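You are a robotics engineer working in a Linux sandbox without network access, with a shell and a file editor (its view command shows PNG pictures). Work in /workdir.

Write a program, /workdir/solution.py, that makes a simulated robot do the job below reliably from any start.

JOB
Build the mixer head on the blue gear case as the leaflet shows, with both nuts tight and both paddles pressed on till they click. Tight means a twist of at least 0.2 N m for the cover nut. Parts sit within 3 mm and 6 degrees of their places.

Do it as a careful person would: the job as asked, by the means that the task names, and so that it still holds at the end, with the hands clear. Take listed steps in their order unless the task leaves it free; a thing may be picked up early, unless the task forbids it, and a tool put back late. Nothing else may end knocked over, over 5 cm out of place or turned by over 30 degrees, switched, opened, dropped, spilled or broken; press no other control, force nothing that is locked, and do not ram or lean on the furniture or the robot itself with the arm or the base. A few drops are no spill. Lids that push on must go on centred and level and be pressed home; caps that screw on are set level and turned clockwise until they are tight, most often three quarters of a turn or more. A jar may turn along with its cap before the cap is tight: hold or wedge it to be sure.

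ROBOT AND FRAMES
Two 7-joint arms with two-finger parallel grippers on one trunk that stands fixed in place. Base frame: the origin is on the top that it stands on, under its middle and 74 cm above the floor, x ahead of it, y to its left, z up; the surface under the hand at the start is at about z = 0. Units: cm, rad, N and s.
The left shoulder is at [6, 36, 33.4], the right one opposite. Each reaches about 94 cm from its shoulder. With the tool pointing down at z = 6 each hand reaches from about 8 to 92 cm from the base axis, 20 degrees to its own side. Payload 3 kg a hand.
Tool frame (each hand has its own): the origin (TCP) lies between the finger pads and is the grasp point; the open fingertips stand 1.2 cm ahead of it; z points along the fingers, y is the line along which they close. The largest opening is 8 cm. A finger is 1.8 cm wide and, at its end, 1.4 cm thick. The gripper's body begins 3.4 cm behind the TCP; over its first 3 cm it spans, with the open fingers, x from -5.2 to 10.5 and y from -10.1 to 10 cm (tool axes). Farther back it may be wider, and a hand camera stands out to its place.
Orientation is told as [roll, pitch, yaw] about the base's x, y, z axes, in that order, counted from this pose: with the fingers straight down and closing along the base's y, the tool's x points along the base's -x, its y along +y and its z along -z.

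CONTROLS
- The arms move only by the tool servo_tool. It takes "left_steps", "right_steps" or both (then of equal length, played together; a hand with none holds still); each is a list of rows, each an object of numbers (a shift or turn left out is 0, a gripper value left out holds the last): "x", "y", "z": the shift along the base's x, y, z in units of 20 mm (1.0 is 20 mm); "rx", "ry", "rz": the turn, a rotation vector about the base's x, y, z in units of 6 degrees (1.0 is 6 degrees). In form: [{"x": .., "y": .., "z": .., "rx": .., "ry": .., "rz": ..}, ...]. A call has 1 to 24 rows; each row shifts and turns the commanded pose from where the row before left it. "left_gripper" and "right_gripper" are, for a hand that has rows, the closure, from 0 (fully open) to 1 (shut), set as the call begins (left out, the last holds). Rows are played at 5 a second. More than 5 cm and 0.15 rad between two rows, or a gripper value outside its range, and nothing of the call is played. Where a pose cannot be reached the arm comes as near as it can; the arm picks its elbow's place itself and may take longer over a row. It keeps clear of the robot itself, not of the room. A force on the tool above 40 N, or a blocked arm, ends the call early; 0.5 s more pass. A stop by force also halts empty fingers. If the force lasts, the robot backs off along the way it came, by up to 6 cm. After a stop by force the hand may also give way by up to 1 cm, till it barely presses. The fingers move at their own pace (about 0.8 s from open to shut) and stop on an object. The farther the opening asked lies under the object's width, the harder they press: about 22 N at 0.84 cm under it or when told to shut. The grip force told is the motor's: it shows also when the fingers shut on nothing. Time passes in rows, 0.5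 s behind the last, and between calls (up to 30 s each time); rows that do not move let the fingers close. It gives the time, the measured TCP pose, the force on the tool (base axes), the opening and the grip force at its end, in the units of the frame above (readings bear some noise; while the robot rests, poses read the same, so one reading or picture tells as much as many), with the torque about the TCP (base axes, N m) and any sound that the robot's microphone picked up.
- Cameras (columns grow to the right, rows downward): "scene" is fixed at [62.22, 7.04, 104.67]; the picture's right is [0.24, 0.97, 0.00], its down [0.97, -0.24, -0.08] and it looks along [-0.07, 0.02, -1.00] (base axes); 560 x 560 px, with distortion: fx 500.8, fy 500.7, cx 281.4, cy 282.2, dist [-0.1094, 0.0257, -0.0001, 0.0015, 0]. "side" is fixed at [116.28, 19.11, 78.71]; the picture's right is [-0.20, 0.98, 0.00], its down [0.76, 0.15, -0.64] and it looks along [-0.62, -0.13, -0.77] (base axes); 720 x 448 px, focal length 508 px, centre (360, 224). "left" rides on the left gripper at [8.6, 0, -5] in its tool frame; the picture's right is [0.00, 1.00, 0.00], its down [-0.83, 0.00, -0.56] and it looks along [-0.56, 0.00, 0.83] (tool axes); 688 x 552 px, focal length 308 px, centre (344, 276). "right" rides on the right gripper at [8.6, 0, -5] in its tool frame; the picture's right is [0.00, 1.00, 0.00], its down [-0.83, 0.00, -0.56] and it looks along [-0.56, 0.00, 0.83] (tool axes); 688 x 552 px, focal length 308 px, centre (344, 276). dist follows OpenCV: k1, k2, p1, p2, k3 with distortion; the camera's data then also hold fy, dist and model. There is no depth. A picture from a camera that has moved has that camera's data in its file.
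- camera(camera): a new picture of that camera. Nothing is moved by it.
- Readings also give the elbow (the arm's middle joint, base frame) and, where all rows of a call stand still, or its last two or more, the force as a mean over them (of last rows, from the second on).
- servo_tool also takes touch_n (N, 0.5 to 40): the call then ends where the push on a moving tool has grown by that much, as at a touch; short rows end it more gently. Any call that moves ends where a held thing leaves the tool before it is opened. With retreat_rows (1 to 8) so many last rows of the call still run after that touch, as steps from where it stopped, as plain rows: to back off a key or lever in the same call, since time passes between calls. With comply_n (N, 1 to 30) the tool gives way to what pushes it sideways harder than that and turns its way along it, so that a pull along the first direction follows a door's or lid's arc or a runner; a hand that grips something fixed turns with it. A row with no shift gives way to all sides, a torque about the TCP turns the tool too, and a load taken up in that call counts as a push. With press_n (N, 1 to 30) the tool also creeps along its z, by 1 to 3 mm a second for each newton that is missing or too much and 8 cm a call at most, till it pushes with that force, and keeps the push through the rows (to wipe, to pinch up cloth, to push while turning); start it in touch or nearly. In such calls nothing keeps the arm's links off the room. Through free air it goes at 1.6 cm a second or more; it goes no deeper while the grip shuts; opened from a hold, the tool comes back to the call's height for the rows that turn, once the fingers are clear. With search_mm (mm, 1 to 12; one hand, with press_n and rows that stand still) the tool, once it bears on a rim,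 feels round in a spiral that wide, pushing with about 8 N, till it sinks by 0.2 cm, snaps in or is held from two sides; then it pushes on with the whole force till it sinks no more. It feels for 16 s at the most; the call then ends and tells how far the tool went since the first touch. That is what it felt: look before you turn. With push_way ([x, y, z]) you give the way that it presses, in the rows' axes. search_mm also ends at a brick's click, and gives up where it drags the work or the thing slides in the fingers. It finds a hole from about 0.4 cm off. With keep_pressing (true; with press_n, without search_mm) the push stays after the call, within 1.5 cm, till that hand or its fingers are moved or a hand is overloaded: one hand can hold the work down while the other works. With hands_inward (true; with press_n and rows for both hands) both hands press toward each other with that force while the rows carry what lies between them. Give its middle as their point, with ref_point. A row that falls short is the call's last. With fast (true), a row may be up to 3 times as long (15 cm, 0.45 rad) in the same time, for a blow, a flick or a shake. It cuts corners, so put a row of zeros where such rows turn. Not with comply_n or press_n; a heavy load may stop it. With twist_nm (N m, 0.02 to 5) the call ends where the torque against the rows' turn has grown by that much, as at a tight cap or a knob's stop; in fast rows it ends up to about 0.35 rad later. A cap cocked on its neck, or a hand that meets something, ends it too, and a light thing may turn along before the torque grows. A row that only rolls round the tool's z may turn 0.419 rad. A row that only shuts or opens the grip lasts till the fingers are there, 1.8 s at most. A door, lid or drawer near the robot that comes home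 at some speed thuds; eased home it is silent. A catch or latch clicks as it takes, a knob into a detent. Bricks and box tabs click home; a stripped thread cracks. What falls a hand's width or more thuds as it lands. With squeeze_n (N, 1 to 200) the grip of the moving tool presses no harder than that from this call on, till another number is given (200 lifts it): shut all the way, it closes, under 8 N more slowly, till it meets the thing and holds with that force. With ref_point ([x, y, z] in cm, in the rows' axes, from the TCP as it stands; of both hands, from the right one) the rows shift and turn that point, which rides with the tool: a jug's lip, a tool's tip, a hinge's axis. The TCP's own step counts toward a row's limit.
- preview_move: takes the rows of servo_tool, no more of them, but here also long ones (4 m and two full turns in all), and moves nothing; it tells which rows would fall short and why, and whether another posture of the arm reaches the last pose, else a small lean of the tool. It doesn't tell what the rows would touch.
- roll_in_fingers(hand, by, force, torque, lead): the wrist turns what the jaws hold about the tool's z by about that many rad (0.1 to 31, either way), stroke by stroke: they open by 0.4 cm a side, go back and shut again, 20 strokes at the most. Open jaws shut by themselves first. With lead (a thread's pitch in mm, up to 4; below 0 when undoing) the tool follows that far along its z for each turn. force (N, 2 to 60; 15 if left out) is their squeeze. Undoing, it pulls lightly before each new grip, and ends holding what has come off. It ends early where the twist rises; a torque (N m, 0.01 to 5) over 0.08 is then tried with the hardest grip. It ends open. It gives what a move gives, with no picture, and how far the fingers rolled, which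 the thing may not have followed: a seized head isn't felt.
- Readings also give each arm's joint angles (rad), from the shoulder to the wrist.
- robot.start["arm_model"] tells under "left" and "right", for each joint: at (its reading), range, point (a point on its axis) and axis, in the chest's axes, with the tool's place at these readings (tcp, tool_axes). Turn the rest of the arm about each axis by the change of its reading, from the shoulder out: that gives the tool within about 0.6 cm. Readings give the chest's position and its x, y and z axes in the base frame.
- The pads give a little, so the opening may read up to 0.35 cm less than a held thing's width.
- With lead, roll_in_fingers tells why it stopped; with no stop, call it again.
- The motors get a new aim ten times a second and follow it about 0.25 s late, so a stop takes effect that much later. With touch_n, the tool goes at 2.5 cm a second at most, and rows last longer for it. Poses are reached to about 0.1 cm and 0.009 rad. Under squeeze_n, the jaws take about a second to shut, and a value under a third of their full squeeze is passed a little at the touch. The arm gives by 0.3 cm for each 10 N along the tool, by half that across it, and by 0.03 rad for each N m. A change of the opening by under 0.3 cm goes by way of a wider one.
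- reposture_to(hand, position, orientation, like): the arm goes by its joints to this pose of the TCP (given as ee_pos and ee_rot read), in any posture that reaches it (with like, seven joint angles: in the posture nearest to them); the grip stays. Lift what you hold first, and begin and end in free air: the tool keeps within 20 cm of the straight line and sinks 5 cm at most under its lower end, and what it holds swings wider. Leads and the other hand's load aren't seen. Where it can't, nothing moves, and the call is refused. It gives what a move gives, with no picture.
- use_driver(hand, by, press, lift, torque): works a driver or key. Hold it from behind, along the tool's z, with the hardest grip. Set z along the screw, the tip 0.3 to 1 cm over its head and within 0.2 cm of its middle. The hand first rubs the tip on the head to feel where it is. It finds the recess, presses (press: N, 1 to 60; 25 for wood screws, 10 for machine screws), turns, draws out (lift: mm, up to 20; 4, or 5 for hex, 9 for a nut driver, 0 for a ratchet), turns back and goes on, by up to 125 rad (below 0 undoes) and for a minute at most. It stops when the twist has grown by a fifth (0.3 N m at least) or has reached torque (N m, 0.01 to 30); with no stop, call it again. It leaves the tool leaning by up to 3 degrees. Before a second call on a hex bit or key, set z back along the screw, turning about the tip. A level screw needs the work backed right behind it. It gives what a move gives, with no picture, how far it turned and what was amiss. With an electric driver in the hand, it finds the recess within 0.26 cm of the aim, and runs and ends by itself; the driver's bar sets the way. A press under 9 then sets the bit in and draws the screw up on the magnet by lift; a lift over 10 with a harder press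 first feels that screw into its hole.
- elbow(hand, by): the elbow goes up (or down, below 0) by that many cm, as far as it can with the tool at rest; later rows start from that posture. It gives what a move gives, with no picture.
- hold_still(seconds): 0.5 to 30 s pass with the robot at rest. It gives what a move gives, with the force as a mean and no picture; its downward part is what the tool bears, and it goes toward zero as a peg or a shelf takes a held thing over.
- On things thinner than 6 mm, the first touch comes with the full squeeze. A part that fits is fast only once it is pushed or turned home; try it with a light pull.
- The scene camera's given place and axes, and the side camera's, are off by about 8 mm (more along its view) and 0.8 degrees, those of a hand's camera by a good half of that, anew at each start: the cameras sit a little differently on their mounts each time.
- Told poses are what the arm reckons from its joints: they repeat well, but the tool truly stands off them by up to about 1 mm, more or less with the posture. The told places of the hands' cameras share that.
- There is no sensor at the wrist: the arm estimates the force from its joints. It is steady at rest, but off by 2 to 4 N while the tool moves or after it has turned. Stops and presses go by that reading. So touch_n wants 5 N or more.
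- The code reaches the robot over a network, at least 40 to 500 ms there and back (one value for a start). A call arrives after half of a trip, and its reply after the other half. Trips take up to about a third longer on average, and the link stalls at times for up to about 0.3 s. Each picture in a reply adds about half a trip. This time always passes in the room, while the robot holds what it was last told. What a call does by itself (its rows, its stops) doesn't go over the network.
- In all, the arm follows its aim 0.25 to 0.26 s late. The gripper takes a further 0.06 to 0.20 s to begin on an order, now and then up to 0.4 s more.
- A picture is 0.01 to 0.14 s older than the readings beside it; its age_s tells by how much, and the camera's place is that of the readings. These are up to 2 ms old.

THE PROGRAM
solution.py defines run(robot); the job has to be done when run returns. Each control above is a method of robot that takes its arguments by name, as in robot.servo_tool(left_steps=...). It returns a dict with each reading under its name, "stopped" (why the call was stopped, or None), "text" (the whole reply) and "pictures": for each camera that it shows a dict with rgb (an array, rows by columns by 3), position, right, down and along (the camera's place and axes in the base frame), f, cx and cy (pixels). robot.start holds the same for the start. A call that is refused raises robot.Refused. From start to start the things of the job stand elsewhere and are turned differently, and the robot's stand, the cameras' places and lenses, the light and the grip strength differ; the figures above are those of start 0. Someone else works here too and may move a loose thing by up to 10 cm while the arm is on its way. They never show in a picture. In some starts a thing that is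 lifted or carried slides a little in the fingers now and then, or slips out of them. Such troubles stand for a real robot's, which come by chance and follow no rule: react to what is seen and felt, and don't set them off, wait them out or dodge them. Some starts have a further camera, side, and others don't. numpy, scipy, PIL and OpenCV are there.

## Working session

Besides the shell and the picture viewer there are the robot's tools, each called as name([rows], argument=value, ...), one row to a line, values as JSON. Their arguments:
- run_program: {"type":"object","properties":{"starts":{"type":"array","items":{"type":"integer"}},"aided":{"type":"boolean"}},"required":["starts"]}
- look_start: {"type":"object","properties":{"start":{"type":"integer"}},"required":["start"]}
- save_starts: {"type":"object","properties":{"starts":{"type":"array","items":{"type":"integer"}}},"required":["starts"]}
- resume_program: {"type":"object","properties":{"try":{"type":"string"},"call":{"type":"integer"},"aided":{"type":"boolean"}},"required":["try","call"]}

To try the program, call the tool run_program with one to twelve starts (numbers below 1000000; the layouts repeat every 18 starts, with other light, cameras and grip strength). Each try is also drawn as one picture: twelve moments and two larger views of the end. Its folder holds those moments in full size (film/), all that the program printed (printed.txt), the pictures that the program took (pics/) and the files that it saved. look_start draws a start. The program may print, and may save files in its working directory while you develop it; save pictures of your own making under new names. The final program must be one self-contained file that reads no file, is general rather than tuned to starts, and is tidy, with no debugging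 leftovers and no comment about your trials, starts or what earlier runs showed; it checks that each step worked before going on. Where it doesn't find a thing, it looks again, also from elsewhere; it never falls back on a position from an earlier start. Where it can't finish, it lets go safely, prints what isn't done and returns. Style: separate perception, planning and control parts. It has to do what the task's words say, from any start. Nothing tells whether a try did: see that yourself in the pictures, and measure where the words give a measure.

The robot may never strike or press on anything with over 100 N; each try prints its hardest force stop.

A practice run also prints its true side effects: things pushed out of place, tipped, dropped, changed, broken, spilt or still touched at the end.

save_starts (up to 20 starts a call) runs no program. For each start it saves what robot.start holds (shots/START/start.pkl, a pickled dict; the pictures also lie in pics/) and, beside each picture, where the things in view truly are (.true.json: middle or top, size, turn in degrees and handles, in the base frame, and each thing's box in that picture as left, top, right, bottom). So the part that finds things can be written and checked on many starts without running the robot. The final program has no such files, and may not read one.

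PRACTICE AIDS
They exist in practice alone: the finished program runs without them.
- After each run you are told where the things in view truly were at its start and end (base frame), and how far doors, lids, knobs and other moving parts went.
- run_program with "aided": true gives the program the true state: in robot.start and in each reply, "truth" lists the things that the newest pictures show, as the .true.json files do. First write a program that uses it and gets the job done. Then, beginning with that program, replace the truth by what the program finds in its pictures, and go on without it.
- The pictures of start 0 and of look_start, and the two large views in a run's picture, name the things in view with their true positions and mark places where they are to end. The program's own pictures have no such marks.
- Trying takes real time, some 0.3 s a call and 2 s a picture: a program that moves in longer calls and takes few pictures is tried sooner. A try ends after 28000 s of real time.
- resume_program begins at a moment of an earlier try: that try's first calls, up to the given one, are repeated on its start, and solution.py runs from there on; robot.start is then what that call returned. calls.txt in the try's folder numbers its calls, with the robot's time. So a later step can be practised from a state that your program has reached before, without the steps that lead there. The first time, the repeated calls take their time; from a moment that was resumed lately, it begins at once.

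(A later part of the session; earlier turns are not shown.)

```bash
cd /workdir && cat src/00_head.py src/10_geometry.py src/20_models.py src/25_kinds.py
```

```text
"""Builds the mixer head on the blue gear case, in the order of the leaflet.

The file has five parts: geometry and part models, perception, planning, control, and the job itself.
Lengths are in cm, angles in rad, forces in N. A pose is a 4 x 4 matrix in the base frame unless said otherwise.
"""
import itertools
from contextlib import suppress
from dataclasses import dataclass, field, replace
from functools import cached_property, lru_cache

import cv2
import numpy as np
from scipy.optimize import least_squares
from scipy.spatial import cKDTree
from scipy.spatial.transform import Rotation


# ======================================================================================================================
# Geometry
# ======================================================================================================================

X, Y, Z = np.eye(3)
TURN = 2 * np.pi


def norm(v):
    return np.sqrt(np.einsum("...i,...i", v, v))


def unit(v):
    v = np.asarray(v, float)
    return v / np.maximum(norm(v), 1e-12)[..., None]


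def wrap(angle, period=TURN):
    return (angle + period / 2) % period - period / 2


def rotation(vector):
    vector = np.asarray(vector, float)
    if vector.ndim == 1:
        return cv2.Rodrigues(vector)[0]
    return Rotation.from_rotvec(vector.reshape(-1, 3)).as_matrix().reshape(*vector.shape, 3)


def rotation_vector(matrix):
    return Rotation.from_matrix(matrix[..., :3, :3]).as_rotvec()


def make_pose(position=(0, 0, 0), axes=np.eye(3)):
    pose = np.zeros(np.broadcast_shapes(np.shape(position)[:-1], np.shape(axes)[:-2]) + (4, 4))
    pose[..., :3, :3], pose[..., :3, 3], pose[..., 3, 3] = axes, position, 1
    return pose


def upright(x, y, z=0.0, yaw=0.0):
    return make_pose((x, y, z), rotation(yaw * Z))


def inverse(pose):
    return make_pose(-pose[:3, :3].T @ pose[:3, 3], pose[:3, :3].T)


def apply(pose, points):
    """Points as the pose places them; with a stack of poses, one set of points for each."""
    origin = pose[:3, 3] if pose.ndim == 2 else pose[..., None, :3, 3]
    return np.asarray(points, float) @ np.swapaxes(pose[..., :3, :3], -1, -2) + origin


def moved(pose, shift=(0, 0, 0), turn=(0, 0, 0), about=None):
    """The pose turned about a point (its own origin if none is given) and then shifted."""
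    about = pose[:3, 3] if about is None else np.asarray(about, float)
    turning = rotation(turn)
    return make_pose(about + turning @ (pose[:3, 3] - about) + shift, turning @ pose[:3, :3])


def difference(start, end):
    """The shift and the rotation vector that lead from one pose to the other."""
    return end[:3, 3] - start[:3, 3], rotation_vector(end[:3, :3] @ start[:3, :3].T)


def yaw_of(pose):
    return np.arctan2(pose[1, 0], pose[0, 0])


def tilt_of(pose):
    return np.arccos(np.clip(pose[2, 2], -1, 1))


def heading(angle):
    return np.stack([np.cos(angle), np.sin(angle), np.zeros_like(angle)], -1)


def grid(*axes):
    return np.stack(np.meshgrid(*axes, indexing="ij"), -1).reshape(-1, len(axes))


def either_way(limit, step):
    return np.arange(-round(limit / step), round(limit / step) + 1) * step


def along_line(a, b, spacing):
    count = max(1, int(norm(b - a) / spacing + 0.5))
    return a + np.outer((np.arange(count) + 0.5) / count, b - a)


class Section:
    """A flat figure, bounded by closed loops, kept as a map of the distance from it (below zero inside)."""
    MARGIN = 1.0

    def __init__(self, loops):
        corners = np.vstack(loops)
        self.low, self.high = corners.min(0) - self.MARGIN, corners.max(0) + self.MARGIN
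        self.cell = max(0.02, max(self.high - self.low) / 800)
        mask = np.zeros(((self.high - self.low) / self.cell + 2).astype(int)[::-1], np.uint8)
        cv2.fillPoly(mask, [np.round((loop - self.low) / self.cell).astype(np.int32) for loop in loops], 1)
        outside, inside = (cv2.distanceTransform(m, cv2.DIST_L2, 5) for m in (1 - mask, mask))
        self.map = self.cell * (outside - inside)

    def look_up(self, u, v):
        column = np.clip((u - self.low[0]) / self.cell + 0.5, 0, self.map.shape[1] - 1).astype(np.int32)
        row = np.clip((v - self.low[1]) / self.cell + 0.5, 0, self.map.shape[0] - 1).astype(np.int32)
        return self.map[row, column]

    def contains(self, u, v):
        return self.look_up(u, v) < -1.5 * self.cell

    def distance(self, u, v):
        beyond = np.hypot(u - np.clip(u, self.low[0], self.high[0]), v - np.clip(v, self.low[1], self.high[1]))
        within = self.look_up(u, v)
        return np.where(beyond > 0, np.hypot(within, beyond), within)


class Lathe:
    """A closed (radius, height) profile, swept about an upright axis through `at`."""

    def __init__(self, profile, at=(0, 0)):
        self.profile = np.array(profile, float)
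        self.at = np.array([*at, 0.0])
        radius, heights = self.profile[:, 0].max(), self.profile[:, 1]
        self.box = self.at + np.array([[-radius, -radius, heights.min()], [radius, radius, heights.max()]])

    @cached_property
    def section(self):
        return Section([self.profile - np.outer(self.profile[:, 0] == 0, (0.1, 0))])

    def radii(self, points):
        return np.hypot(points[..., 0] - self.at[0], points[..., 1] - self.at[1])

    def contains(self, points):
        return self.section.contains(self.radii(points), points[..., 2])

    def distance(self, points):
        return self.section.distance(self.radii(points), points[..., 2])

    def edges(self, eye, spacing):
        """Yields points and tangents of the circles at the profile's corners and of the outline seen from the eye."""
        for (r, z), (r_next, z_next) in zip(self.profile, np.roll(self.profile, -1, 0)):
            if r == 0:
                continue
            angles = np.linspace(0, TURN, max(8, int(TURN * r / spacing)), endpoint=False)
            yield self.at + r * heading(angles) + z * Z, heading(angles + TURN / 4)
            if r_next == 0 or abs(z_next - z) < max(0.1, spacing / 2):
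                continue
            x, y, height = eye - self.at
            cosine = (r + (r_next - r) * (height - z) / (z_next - z)) / max(np.hypot(x, y), 1e-6)
            for side in (-1, 1) if abs(cosine) < 1 else ():
                out = heading(np.arctan2(y, x) + side * np.arccos(cosine))
                a, b = self.at + r * out + z * Z, self.at + r_next * out + z_next * Z
                yield along_line(a, b, spacing), unit(b - a)


class Prism:
    """A flat figure drawn out between two levels. The columns of `axes` are its two axes and its normal."""

    def __init__(self, loops, low, high, axes=np.eye(3)):
        self.loops = [np.array(loop, float) for loop in loops]
        self.low, self.high, self.axes = low, high, np.array(axes, float)
        corners = np.vstack(self.loops)
        self.box = np.sort(np.array([[*corners.min(0), low], [*corners.max(0), high]]) @ self.axes.T, 0)

    @cached_property
    def section(self):
        return Section(self.loops)

    def contains(self, points):
        u, v, level = np.moveaxis(points @ self.axes, -1, 0)
        return (level > self.low + 0.02) & (level < self.high - 0.02) & self.section.contains(u, v)

    def distance(self, points):
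        u, v, level = np.moveaxis(points @ self.axes, -1, 0)
        aside, above = self.section.distance(u, v), np.maximum(self.low - level, level - self.high)
        return np.where((aside > 0) & (above > 0), np.hypot(aside, above), np.maximum(aside, above))

    def edges(self, eye, spacing):
        """Yields points and tangents of both end faces, of the sharp corners and of the outline seen from the eye."""
        for loop in self.loops:
            sides = np.roll(loop, -1, 0) - loop
            ways, ends = unit(sides), np.cumsum(norm(sides))
            steps = along_line(np.zeros(1), ends[-1:], spacing)[:, 0]
            side = np.searchsorted(ends, steps)
            flat = loop[side] + sides[side] - ways[side] * (ends[side] - steps)[:, None]
            for level in (self.low, self.high):
                yield flat @ self.axes.T[:2] + level * self.axes[:, 2], ways[side] @ self.axes.T[:2]
            sight = (eye @ self.axes)[:2] - loop
            facing = ways[:, 0] * sight[:, 1] > ways[:, 1] * sight[:, 0]
            sharp = np.sum(ways * np.roll(ways, 1, 0), 1) < 0.3
            levels = along_line(self.low * self.axes[:, 2], self.high * self.axes[:, 2], spacing)
            corners = loop[sharp | (facing != np.roll(facing, 1))] @ self.axes.T[:2]
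            yield (corners[:, None] + levels).reshape(-1, 3), self.axes[:, 2]


class Shape:
    """A rigid thing, made up of lathed and drawn-out solids."""

    def __init__(self, *solids):
        self.solids = solids
        self.box = np.array([np.min([s.box[0] for s in solids], 0), np.max([s.box[1] for s in solids], 0)])
        self.middle = self.box.mean(0)
        self.height = self.box[1, 2]
        self.span = norm(self.box[1] - self.middle)

    @cached_property
    def skin(self):
        """Points spread over the shape's edges and sides."""
        points = np.vstack([self.edges(100 * eye, 0.5)[0] for eye in (X, Y)])
        return points[np.unique(np.round(points / (0.25 + self.span / 10) * (1, 1, 3)), axis=0, return_index=True)[1]]

    @cached_property
    def flesh(self):
        """Points spread through the shape's inside."""
        points = np.random.default_rng(0).uniform(*self.box, (3000, 3))
        return points[self.contains(points)][:150]

    def contains(self, points):
        return np.any([solid.contains(points) for solid in self.solids], 0)

    def distance(self, points):
        return np.min([solid.distance(points) for solid in self.solids], 0)

    def edges(self, eye, spacing):
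        pieces = [piece for solid in self.solids for piece in solid.edges(eye, spacing)]
        return np.vstack([p for p, _ in pieces]), np.vstack([np.broadcast_to(t, p.shape) for p, t in pieces])

    def hides(self, points, eye):
        """For each point, whether this shape lies between it and the eye."""
        hidden = np.zeros(len(points), bool)
        rays = unit(eye - points) + 1e-9
        for solid in self.solids:
            crossings = (solid.box[:, None] - points) / rays
            enter = np.maximum(crossings.min(0).max(1), 0.05)
            leave = np.minimum(crossings.max(0).min(1), norm(eye - points))
            hit = np.flatnonzero((leave > enter) & ~hidden)
            if len(hit):
                lengths = leave[hit] - enter[hit]
                steps = np.linspace(0.03, 1, int(np.clip(lengths.max() / 0.12, 6, 40))) ** 1.5
                depths = enter[hit, None] + lengths[:, None] * steps
                hidden[hit] = solid.contains(points[hit, None] + depths[..., None] * rays[hit, None]).any(1)
        return hidden

    def visible_edges(self, eye, spacing):
        points, tangents = self.edges(eye, spacing)
        seen = ~self.hides(points, eye)
        return points[seen], tangents[seen]


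def rectangle(x0, y0, x1, y1, rounding=0.0):
    centres = [(x1 - rounding, y1 - rounding), (x0 + rounding, y1 - rounding),
               (x0 + rounding, y0 + rounding), (x1 - rounding, y0 + rounding)]
    arc = np.linspace(0, TURN / 4, 5 if rounding else 1)
    return np.vstack([centre + rounding * heading(arc + i * TURN / 4)[:, :2] for i, centre in enumerate(centres)])


def toothed(count, flank):
    """The outline of a gear with a tooth on its x axis. The flank lists (radius, half width) from root to tip."""
    flank = np.array(flank)
    tooth = np.vstack([flank * (1, -1), flank[::-1]])
    return np.vstack([tooth @ rotation(i * TURN / count * Z)[:2, :2].T for i in range(count)])


# ======================================================================================================================
# Models of the parts and of the robot. A part's origin is the middle of its foot; its z axis points up when it is fitted.
# ======================================================================================================================

TEETH = 16
PITCH = 0.125
PINS = [(3.2, 0.0), (-3.2, 0.0)]
STUDS = [(0.0, 4.4), (0.0, -4.4)]


def disc(x, y, radius):
    return np.array([x, y]) + radius * heading(np.linspace(0, TURN, 96, endpoint=False))[:, :2]


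def post(radius, low, high, chamfer=0.0, at=(0, 0)):
    shoulder = [(radius, high - chamfer)] if chamfer else []
    return Lathe([(0, low), (radius, low), *shoulder, (radius - chamfer, high), (0, high)], at)


def tube(inner, outer, low, high):
    return Lathe([(inner, low), (outer, low), (outer, high), (inner, high)])


def block(x0, x1, y0, y1, z0, z1):
    return Prism([rectangle(x0, y0, x1, y1)], z0, z1)


def gear_wheel(height):
    return Prism([toothed(TEETH, [(1.36, 0.146), (1.58, 0.138), (1.76, 0.042)])], 0, height)


CASE = Shape(
    Lathe([(0, 2), (6.58, 2), (6.58, 4.2), (5.92, 4.2), (5.89, 5), (5.5, 5), (5.5, 4.2), (5.5, 3), (0, 3)]),
    *[post(0.4, 3, 4.4, 0.08, at) for at in PINS], *[post(0.4, 3, 6.8, 0.1, at) for at in STUDS],
    block(-0.41, 0.41, -0.41, 0.41, 3.28, 4.88), post(1.09, 3, 3.28))
PLATE = Shape(block(-7.97, 7.97, -7.46, 7.46, 0, 0.76),
              *[post(0.63, 0.76, 1.36, at=at) for at in itertools.product((-6.8, 6.8), (-6.3, 6.3))])
PLATED_CASE = Shape(*CASE.solids, *PLATE.solids)
HOLDER = Shape(block(-3, 3, -6.5, 6.5, 0, 1.2), *[post(0.75, 1.2, 2.4, at=(0, y)) for y in (-3.5, 3.5)])
BUSH = Shape(Lathe([(0.43, 0), (1.07, 0), (1.07, 0.32), (0.68, 0.32), (0.68, 1.51), (0.43, 1.51)]))
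SUN = Shape(gear_wheel(1.25), post(0.9, 1.25, 3.7, 0.15))
PLANET = Shape(gear_wheel(1.3), post(1.1, 1.3, 1.54), post(0.8, 1.54, 5.5, 0.15))
RING = Shape(Lathe([(5.98, 0), (6.59, 0), (6.59, 0.79), (6.13, 0.79), (5.98, 0.65)]))
COVER = Shape(
    Prism([disc(0, 0, 6.58), disc(0, 0, 0.96), *[disc(*at, 1.0) for at in PINS], *[disc(*at, 0.6) for at in STUDS]],
          0, 0.84),
    *[Lathe([(0.86, 0.1), (1.05, 0.1), (1.0, 0.84), (0.86, 0.69)], at) for at in PINS],
    *[Lathe([(0.46, 0.1), (0.65, 0.1), (0.6, 0.84), (0.46, 0.69)], at) for at in STUDS], tube(0.96, 1.38, 0.84, 2.24))
NUT = Shape(tube(0.44, 1.17, 0.64, 1.8), tube(0.44, 0.85, 0, 0.64))
SEAL = Shape(Lathe([(0.82, 0.15), (0.95, 0), (1.15, 0), (1.25, 0.12), (1.25, 0.9), (0.82, 0.88)]))
PADDLE = Shape(post(1.13, 0, 2.24, 0.11),
               Prism([rectangle(-2.29, 2.24, 2.29, 7.22, 0.53), rectangle(-1.6, 2.87, 1.6, 6.46, 0.38)], -0.29, 0.29,
                     np.column_stack([X, Z, Y])))

BOARD = Shape(Prism([[(-9.65, 0), (5.75, 26.5), (5.9, 26.4), (-9.45, 0)]], -21, 21, np.column_stack([Y, Z, X])))
LEAFLET = Shape(Prism([[(-9.65, 0), (5.8, 26.6), (9.65, 0)]], -21, 21, np.column_stack([Y, Z, X])))

TRUNK = Shape(post(5.1, 0, 5.5), post(3.7, 5.5, 8.3), block(-13, 7, -3, 3, 8.3, 10.6), post(2.0, 10.6, 70, at=(-1, 0)))
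ARM_STAND = Shape(Lathe([(0, 0), (7.6, 0), (6.2, 14), (6.2, 20), (11, 26), (11, 38), (0, 41)]),
                  Prism([[(4, 6.5), (0, 9.5), (-15.5, 7), (-15.5, -7), (0, -9.5), (4, -6.5)]], 0, 2),
                  block(-13, 0, -6.8, 6.8, 0, 14))
FINGER_TIP = 1.2
FINGER_HALF_WIDTH = 0.9
FULL_OPENING = 8.0
CAMERA = np.array([8.6, 0, -5])


def balls(radius, xs, ys, zs):
    return grid(xs, ys, zs, [radius])


def finger_balls(opening):
    """Balls (x, y, z, radius in the tool frame) that fill both fingers."""
    finger = np.vstack([balls(0.35, (-0.6, 0, 0.6), (0.35, 1.1), (0.85, 0.3, -0.3, -0.9)),
                        balls(0.6, (-0.4, 0.4), (0.6, 1.4), (-1.5,)), balls(0.7, (-0.4, 0.4), (0.7, 1.9), (-2.2, -3))])
    finger[:, 1] += opening / 2
    return np.vstack([finger, finger * (1, -1, 1, 1)])


HAND_BALLS = np.vstack([
    balls(1.3, (-1.1, 0, 1.1), np.linspace(-9, 9, 15), (-4.6,)), balls(2.9, (0,), np.linspace(-7.5, 7.5, 7), (-8,)),
    balls(1.3, (-4.1,), (-0.6, 0.6), (-5.9, -7.6)), balls(2.3, (9.2,), (0,), (-6.7,)), balls(1.3, (4, 6.3), (0,), (-8.7,)),
    balls(3.0, (0,), (6,), (-13.5,)), balls(4.7, (0,), (0,), (-14, -17.5, -21, -25))])


@lru_cache
def fingers(opening):
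    """Both fingers as a shape in the tool frame."""
    side = np.array([(0, 1.15), (1.5, 1.15), (1.6, -0.8), (2.7, -2.2), (2.7, -4.5), (0, -4.5)]) + (opening / 2, 0)
    return Shape(*[Prism([side * (sign, 1)], -0.95, 0.95, np.column_stack([Y, Z, X])) for sign in (1, -1)])


@dataclass(eq=False)
class Thing:
    """A shape at a pose. The arms keep `berth` more distance from it than from other things."""
    shape: Shape
    pose: np.ndarray
    berth: float = 0.0

    @property
    def middle(self):
        return apply(self.pose, self.shape.middle)

    def distance(self, points):
        return self.shape.distance(apply(inverse(self.pose), points))

    def hides(self, points, eye):
        rays, offset = unit(points - eye), self.middle - eye
        hidden = offset @ offset - (rays @ offset) ** 2 < self.shape.span ** 2
        if hidden.any():
            to_shape = inverse(self.pose)
            hidden[hidden] = self.shape.hides(apply(to_shape, points[hidden]), apply(to_shape, eye))
        return hidden


@dataclass(frozen=True)
class Grip:
    """A way to hold a part. The fingers close level, `width` apart, about a point `offset` from the part's axis."""
    width: float
    tip: float                      # height of the fingertips over the part's foot
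    spins: tuple = ()               # turns of the closing line from the part's y axis; any, if none is listed
    offset: float = 0.0
    for_fitting: bool = True
    askew: float = 0.0              # the opening needed on top, if the part first has to turn flat between the fingers


@dataclass(frozen=True, eq=False)
class Kind:
    """A sort of part: how it looks, how it is held and where on the case it belongs."""
    name: str
    shape: Shape
    hues: tuple                     # how much red and blue outweigh green, against the table's grey
    lightness: tuple = (-3, 3)      # its range, as a logarithm against the table's
    period: float = 0.0             # the turn after which it looks the same again; 0 if it is round
    tumbles: tuple = ()             # tilts at which it can come to rest, other than upright
    grips: tuple = ()
    seats: tuple = ()
    short: float = 0.0              # how far above its seat the hand can bring it straight down
    entry: float = 0.0              # how far above its seat it first meets what it goes on


@dataclass(eq=False)
class Part(Thing):
    """One part. While a hand holds it by `grip`, its pose is told in the tool frame."""
    kind: Kind = None
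    grip: Grip = None
    fitted: bool = False


def seats(places, height, yaw=0.0):
    return tuple(upright(*place, height, yaw) for place in places)


TOOTH = TURN / TEETH
MIDDLE = [(0.0, 0.0)]
ACROSS, ALONG = (0, np.pi), (TURN / 4, -TURN / 4)
ASKEW = tuple(side + turn for side in ACROSS for turn in (-0.6, -0.3, 0.3, 0.6))

BUSHES = Kind("bronze bush", BUSH, (0.42, -0.68), tumbles=(1.89, np.pi), grips=(Grip(1.36, 0.45),), seats=seats(PINS, 3.0), entry=1.4)
SUN_GEAR = Kind("sun gear", SUN, (0.03, 0.04), (-3, -0.7), TOOTH, tumbles=(1.93, TURN / 4), grips=(Grip(1.8, 1.5),),
                seats=seats(MIDDLE, 3.3), entry=1.6)
PLANETS = Kind("planet gear", PLANET, (0.04, 0), (-0.8, 3), TOOTH, tumbles=(1.8,), grips=(Grip(1.6, 2.2), Grip(1.6, 3.6)),
               seats=seats(PINS, 3.3, TOOTH / 2), entry=1.25)
SEALING_RING = Kind("sealing ring", RING, (0.08, -0.05), grips=(Grip(0.6, 0.25, offset=6.285),), seats=seats(MIDDLE, 4.2), entry=0.8, short=0.55)
GEAR_COVER = Kind("gear cover", COVER, (0.06, 0), period=np.pi, grips=(Grip(2.8, 1.0),), seats=seats(MIDDLE, 5.0), entry=3.8)
NUTS = Kind("cover nut", NUT, (0.24, -0.77), tumbles=(TURN / 4, np.pi), grips=(Grip(2.3, 0.7),), seats=seats(STUDS, 5.84), entry=0.96, short=0.7)
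SEALS = Kind("shaft seal", SEAL, (0.6, -0.19), tumbles=(TURN / 4,), grips=(Grip(2.45, 0.15),), seats=seats(PINS, 5.84), entry=2.96)
PADDLES = Kind("mixing paddle", PADDLE, (0.03, -0.05), period=np.pi, tumbles=(1.73, TURN / 4),
               grips=(Grip(0.58, 5.7, ACROSS), Grip(4.58, 4.3, ALONG, for_fitting=False),
                      Grip(0.58, 5.7, ASKEW, for_fitting=False, askew=2.0)),
               seats=seats(PINS, 7.2, TOOTH / 2), entry=1.6)
PADDLE_HOLDER = Kind("paddle holder", HOLDER, (-0.3, -0.18), period=np.pi)
STEPS = (BUSHES, SUN_GEAR, PLANETS, SEALING_RING, GEAR_COVER, NUTS, SEALS, PADDLES)


def resting(shape, point, tilt, yaw):
    """The pose of the shape with its middle over the point and its lowest edge level with it."""
    axes = rotation(yaw * Z) @ rotation(tilt * X)
    return make_pose(point - axes @ shape.middle * (1, 1, 0) - (shape.skin @ axes[2]).min() * Z, axes)
```

```bash
cd /workdir && cat src/30_edges.py src/35_search.py
```

```text
# ======================================================================================================================
# Perception
# ======================================================================================================================

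@dataclass
class Outline:
    """The visible edges of a shape in one view: points and tangents on the shape, pixels and normals in the picture."""
    points: np.ndarray
    tangents: np.ndarray
    pixels: np.ndarray
    normals: np.ndarray


class View:
    """A picture, freed of distortion, with the pose of its camera."""
    DIRECTIONS = 8

    def __init__(self, picture):
        self.rgb = np.ascontiguousarray(picture["rgb"][..., :3])
        self.focal = np.array([picture["f"], picture.get("fy", picture["f"])], float)
        self.centre = np.array([picture["cx"], picture["cy"]]) - 0.5
        self.size = np.array(self.rgb.shape[1::-1])
        if np.any(picture.get("dist", 0)):
            matrix = np.array([[self.focal[0], 0, self.centre[0]], [0, self.focal[1], self.centre[1]], [0, 0, 1]])
            self.rgb = cv2.undistort(self.rgb, matrix, np.asarray(picture["dist"], float))
        axes = np.column_stack([picture["right"], picture["down"], picture["along"]])
        self.told = self.pose = make_pose(picture["position"], Rotation.from_matrix(axes).as_matrix())
        self.covered = np.zeros(self.rgb.shape[:2], bool)
        self.screens = []
        self.tool = None
        self._responses = {}

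    @property
    def eye(self):
        return self.pose[:3, 3]

    @cached_property
    def tones(self):
        """The colours on a scale on which edges in the dark count about as much as edges in the light."""
        return cv2.GaussianBlur(20 * np.sqrt(self.rgb.astype(np.float32) + 8), (0, 0), 0.6)

    @cached_property
    def against_table(self):
        """The logarithms of the colours, counted from those of the table."""
        logs = np.log(cv2.GaussianBlur(self.rgb.astype(np.float32), (0, 0), 0.8) + 6)
        pixels = self.project(grid(np.arange(5, 90, 1.5), np.arange(-25, 25, 1.5), [0]))
        samples = logs[self.index(pixels[self.shows(pixels)])]
        samples = samples[np.ptp(samples, axis=1) < 0.3]
        return logs - np.median(samples if len(samples) > 20 else logs.reshape(-1, 3), 0)

    @cached_property
    def hues(self):
        """How much red and blue outweigh green."""
        return self.against_table[..., ::2] - self.against_table[..., 1:2]

    @cached_property
    def lightness(self):
        return self.against_table.mean(-1)

    @cached_property
    def busy(self):
        """From 0 where the picture is plain to 1 on clear edges."""
        return np.clip(self.responses(0).max(0).astype(np.float32) / 100 - 1.3, 0, 1)

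    def gradients(self):
        return [cv2.Sobel(self.tones, cv2.CV_32F, dx, 1 - dx, scale=1 / 8) for dx in (1, 0)]

    @cached_property
    def faint(self):
        """The contrast of an edge that just stands out from the grain."""
        across, down = (g[::3, ::3] for g in self.gradients())
        return max(2.0, 2.8 * float(np.percentile(np.sqrt(np.mean(across ** 2 + down ** 2, -1)), 40)))

    def responses(self, slack):
        """For each edge direction, a map from 0 to 255 of how clearly such an edge passes within `slack` pixels."""
        if slack and slack not in self._responses:
            kernel = cv2.getStructuringElement(cv2.MORPH_ELLIPSE, (2 * slack + 1,) * 2)
            self._responses[slack] = np.array([cv2.dilate(layer, kernel) for layer in self.responses(0)])
        elif slack not in self._responses:
            across, down = self.gradients()
            mean = np.full((1, 3), 1 / 3, np.float32)
            xx, xy, yy = (cv2.transform(m, mean) for m in (across * across, across * down, down * down))
            layers = []
            for c, s, _ in heading(np.arange(self.DIRECTIONS) * np.pi / self.DIRECTIONS).tolist():
                energy = np.maximum(c * c * xx + 2 * c * s * xy + s * s * yy, 0)
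                layers.append(255 * energy / (energy + 4 * np.maximum(xx + yy - energy, 0) + self.faint ** 2))
            self._responses[0] = np.array(layers).astype(np.uint8)
        return self._responses[slack]

    def direction(self, normals):
        return np.round(np.arctan2(normals[..., 1], normals[..., 0]) / np.pi * self.DIRECTIONS).astype(int) % self.DIRECTIONS

    def to_pixels(self, in_camera):
        return in_camera[..., :2] / np.maximum(in_camera[..., 2:], 0.1) * self.focal + self.centre

    def project(self, points):
        return self.to_pixels(apply(inverse(self.pose), points))

    def on_level(self, pixels, height):
        """Where the rays through these pixels meet the level plane at that height."""
        flat = (np.asarray(pixels, float) - self.centre) / self.focal
        rays = flat @ self.pose[:3, :2].T + self.pose[:3, 2]
        return self.eye + rays * (height - self.eye[2]) / np.minimum(rays[..., 2:], -1e-3)

    def index(self, pixels):
        whole = np.clip(pixels + 0.5, 0, self.size - 1).astype(np.int32)
        return whole[..., 1], whole[..., 0]

    def cover(self, centres, radii):
        """Blanks out what these balls hide."""
        mask = self.covered.astype(np.uint8)
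        for centre, radius in zip(apply(inverse(self.pose), centres), radii):
            if centre[2] > radius:
                cv2.circle(mask, self.to_pixels(centre).astype(int).tolist(), int(radius * self.focal[0] / centre[2]), 1, -1)
        self.covered = mask.astype(bool)

    def shows(self, pixels):
        return np.all((pixels > 2) & (pixels < self.size - 3), -1) & ~self.covered[self.index(pixels)]

    def sees(self, points, screens=()):
        seen = self.shows(self.project(points))
        for screen in (*self.screens, *screens):
            seen[seen] = ~screen.hides(points[seen], self.eye)
        return seen

    def outline(self, shape, in_camera, spacing=2.0, screens=()):
        """The shape's edges, `spacing` pixels apart, as far as the screening things leave them in sight."""
        eye = inverse(in_camera)[:3, 3]
        points, tangents = shape.visible_edges(eye, spacing * norm(eye - shape.middle) / self.focal[0])
        pixels = self.to_pixels(apply(in_camera, points))
        seen = self.sees(apply(self.pose @ in_camera, points), screens)
        points, tangents, pixels = points[seen], tangents[seen], pixels[seen]
        ways = unit(self.to_pixels(apply(in_camera, points + 0.01 * tangents)) - pixels)
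        return Outline(points, tangents, pixels, ways[:, ::-1] * (1, -1))

    def nearest_edges(self, outline, reach):
        """For each point of the outline, the offset along its normal of the likeliest edge, and how clear that is."""
        if not len(outline.pixels):
            return np.zeros(0), np.zeros(0)
        offsets = np.arange(-reach - 1, reach + 1.1, 0.5)
        taps = (outline.pixels[:, None, None] + offsets[:, None] * outline.normals[:, None, None]
                + np.array([-1, 0, 1])[:, None, None] * (outline.normals[:, ::-1] * (1, -1))[:, None, None])
        samples = cv2.remap(self.tones, taps.reshape(len(taps), -1, 2).astype(np.float32), None, cv2.INTER_LINEAR,
                            borderMode=cv2.BORDER_REPLICATE).reshape(*taps.shape[:3], 3)
        profile = samples.mean(1)
        across = np.mean((profile[:, 2:] - profile[:, :-2]) ** 2, -1)
        sideways = np.mean((samples[:, 2, 2:-2] - samples[:, 0, 2:-2]) ** 2, -1) / 4
        before, here, after = np.sqrt([across[:, :-2], across[:, 1:-1], across[:, 2:]])
        clear = ((here > before) & (here >= after)) * here ** 2 / (here ** 2 + 4 * sideways + self.faint ** 2)
        merit = clear * np.sqrt(here) * np.exp(-(offsets[2:-2] / reach) ** 2 * 1.5)
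        best = np.arange(len(merit)), merit.argmax(1)
        bend = np.maximum(2 * here[best] - before[best] - after[best], 1e-6)
        return offsets[2:-2][best[1]] + np.clip(0.25 * (after[best] - before[best]) / bend, -0.5, 0.5), clear[best]


def adjust(terms, doubts, reaches, start=None):
    """Finds the parameters that lay model edges on picture edges.

    Each term is (view, shape, function from the parameters to the shape's pose in that camera, screens). The doubts
    tell how far from zero each parameter is expected to lie; the reaches, how far edges are sought in each round.
    """
    doubts = np.asarray(doubts, float)
    free = np.flatnonzero(doubts)
    values = np.zeros(len(doubts)) if start is None else np.array(start, float)
    for reach in reaches:
        slopes, offsets, clarity = [], [], []
        for view, shape, pose_of, screens in terms:
            outline = view.outline(shape, pose_of(values), 2.0 if reach < 3 else 3.5, screens)
            found = view.nearest_edges(outline, reach)
            nudged = [view.to_pixels(apply(pose_of(values + 1e-5 * step), outline.points))
                      for step in np.eye(len(values))[free]]
            slopes.append(np.sum((np.array(nudged) - outline.pixels) * outline.normals, -1).T / 1e-5)
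            offsets.append(found[0])
            clarity.append(found[1])
        slopes, offsets, clarity = np.vstack(slopes), np.concatenate(offsets), np.concatenate(clarity)
        step = np.zeros(len(free))
        for scale in (0.6 * reach, 0.4 * reach, 0.3 * reach, 0.3 * reach):
            weights = 0.2 * clarity ** 2 / (1 + ((offsets - slopes @ step) / scale) ** 2) ** 2
            step = np.linalg.solve((slopes.T * weights) @ slopes + np.diag(doubts[free] ** -2),
                                   (slopes.T * weights) @ offsets - values[free] / doubts[free] ** 2)
        values[free] += step
    return values


def refine(shape, pose, views, doubts, reaches=(5, 3, 2, 1.5, 1.5), screens=(), frame=None):
    """Improves a pose by shifts along and turns about the axes of `frame` (the base's, at the shape, by default)."""
    frame = make_pose(pose[:3, 3]) if frame is None else frame
    in_frame = inverse(frame) @ pose

    def placer(before):
        return lambda values: before @ make_pose(values[:3], rotation(values[3:])) @ in_frame

    terms = [(view, shape, placer(inverse(view.pose) @ frame), screens) for view in views]
    return placer(frame)(adjust(terms, doubts, reaches))


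def support(shape, pose, views, screens=()):
    """The share of the shape's visible edges that the pictures bear out."""
    shares = [np.zeros(1)]
    for view in views:
        offsets, clarity = view.nearest_edges(view.outline(shape, inverse(view.pose) @ pose, 2.0, screens), 1.5)
        shares.append(clarity * np.exp(-0.5 * offsets ** 2))
    return float(np.concatenate(shares).mean())



def search(shape, poses, shifts, views, slack, screens=()):
    """Of all poses at all shifts, the one whose edges meet the pictures' best, give or take `slack`, and its score."""
    hits, counts = np.zeros((len(poses), len(shifts))), np.zeros((len(poses), 1))
    middle = apply(poses[0], shape.middle)
    for view in views:
        to_camera = inverse(view.pose)
        scale = view.focal[0] / norm(view.eye - middle)
        responses = view.responses(int(np.clip(slack * scale + 0.5, 0, 5)))
        offsets = (shifts @ view.pose[:3, :3]).T[..., None].astype(np.float32)
        samples = np.vstack([apply(pose, shape.flesh[:30]) for pose in poses])
        in_the_way = [screen for screen in screens if screen.hides(samples, view.eye).any()]
        for i, pose in enumerate(poses):
            outline = view.outline(shape, to_camera @ pose, max(2.5, shape.span * scale / 10), in_the_way)
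            x, y, depth = apply(to_camera @ pose, outline.points).T[:, None].astype(np.float32) + offsets
            column, row = (np.clip(side / depth * float(focal) + float(centre + 0.5), 0, int(size) - 1).astype(np.int32)
                           for side, focal, centre, size in zip((x, y), view.focal, view.centre, view.size))
            hits[i] += responses[view.direction(outline.normals), row, column].sum(1) / 255
            counts[i] += len(outline.points)
    scores = hits / (counts + 10)
    pose, shift = np.unravel_index(scores.argmax(), scores.shape)
    return moved(poses[pose], shifts[shift]), scores.max()


def best_match(shape, poses, radius, step, views, screens=()):
    """The best of the poses when each may shift level by up to `radius`, and its score."""
    shifts = grid(either_way(radius, step), either_way(radius, step), [0])
    return search(shape, poses, shifts[norm(shifts) <= radius + step / 2], views, step / 2, screens)


def find_blue(view):
    """Where the picture shows a blue patch as large as the case, or None."""
    xs, ys = np.arange(10, 95, 0.5), np.arange(-60, 60, 0.5)
    points = grid(xs, ys, [3.5])
    pixels = view.project(points)
    blue = np.clip((view.hues[view.index(pixels)] @ (-0.5, 1) - 0.1) / 0.15, 0, 1) * view.shows(pixels)
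    kernel = cv2.getStructuringElement(cv2.MORPH_ELLIPSE, (27, 27)).astype(float)
    filling = cv2.filter2D(blue.reshape(len(xs), len(ys)), -1, kernel / kernel.sum())
    return points[filling.argmax()] * (1, 1, 0) if filling.max() > 0.4 else None


def find_leaflet(view, case):
    """The pose of the printed board that faces the case, or None."""
    def on_board(across, up):
        return grid(across, up, [0]) @ np.array([[21, 0, 0], [0, 15.4, 26.5], [0, 0, 0]]) - 9.65 * Y

    wide, high = np.linspace(-0.95, 0.95, 16), np.linspace(0.03, 0.97, 12)
    rims = [on_board(wide, [0]), on_board(wide, [1]), on_board([-1], high), on_board([1], high)]
    face = on_board(wide[1::2], high[1::2])
    paper = cv2.dilate(((view.hues @ (1, -1) > 0.12) & (view.lightness > 0)).astype(np.uint8), np.ones((7, 7), np.uint8))
    printed = cv2.dilate(view.busy, np.ones((13, 13), np.uint8))
    responses = view.responses(4)
    best, found = 0.4, None
    for yaw in np.arange(0, TURN, 0.04):
        axes = rotation(yaw * Z)
        places = case + grid(np.arange(-30, 30, 1.2), np.arange(18, 50, 1.2), [0]) @ axes.T
        tallies = []
        for points in (*rims, face):
            pixels = view.project(places[:, None] + points @ axes.T)
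            shown, index = view.shows(pixels), view.index(pixels)
            direction = view.direction((pixels[:, -1:] - pixels[:, :1])[..., ::-1] * (1, -1))
            marks = paper[index] * printed[index] if points is face else (responses[(direction, *index)] / 255) ** 2
            tallies.append(np.mean(np.where(shown, marks, 0.4), 1))
        scores = np.sqrt(np.mean(tallies[:4], 0) * tallies[4])
        if scores.max() > best:
            best, found = scores.max(), make_pose(places[scores.argmax()], axes)
    return None if found is None else refine(BOARD, found, [view], [1, 1, 0, 0, 0, 0.05], (7, 5, 3))


def fit_case(pose, view):
    """The case as a camera sees it whose true place isn't known yet."""
    sight = apply(pose, CASE.middle) - view.eye
    poses = [moved(pose, share * sight) for share in np.arange(-0.08, 0.09, 0.01)]
    pose, _ = best_match(PLATED_CASE, poses, 1.2, 0.15, [view])
    fits = [refine(PLATED_CASE, moved(pose, share * sight), [view], [0.5, 0.5, 0.6, 0.01, 0.01, 0.04])
            for share in (-0.015, 0, 0.015)]
    return max(fits, key=lambda fit: support(PLATED_CASE, fit, [view]))


def find_case(near, view):
    """The pose of the case from one close picture, or None."""
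    pose, _ = best_match(PLATED_CASE, [upright(*near[:2], 0, yaw) for yaw in np.arange(0, np.pi, 0.06)], 6, 0.4, [view])
    fits = [fit_case(pose @ upright(0, 0, 0, turn), view) for turn in (0, TURN / 4)]
    best = max(fits, key=lambda fit: support(PLATED_CASE, fit, [view]))
    return best if support(CASE, best, [view]) > 0.4 else None


def calibrate(views, case, mount_doubts, case_doubts):
    """How a camera truly sits on its mount, and the pose of the case, from pictures of the case."""
    def mount_of(values):
        return make_pose(values[:3], rotation(values[3:6]))

    def case_of(values):
        return upright(*(case[:2, 3] + values[6:8]), 0, yaw_of(case) + values[8])

    def placer(view):
        return lambda values: inverse(view.told @ mount_of(values)) @ case_of(values)

    def misfits(shares):
        return np.r_[shares, np.ravel([apply(placer(view)(shares * doubts), CASE.skin) - apply(fit, CASE.skin)
                                       for view, fit in zip(views, fits)])]

    doubts = np.r_[mount_doubts, case_doubts]
    fits = [inverse(view.pose) @ fit_case(best_match(PLATED_CASE, [case], 5, 0.4, [view])[0], view) for view in views]
    rough = least_squares(misfits, np.zeros(9), loss="soft_l1").x * doubts
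    values = adjust([(view, CASE, placer(view), ()) for view in views], doubts, (4, 3, 2, 1.5, 1.5, 1.5), rough)
    return mount_of(values), case_of(values)
```

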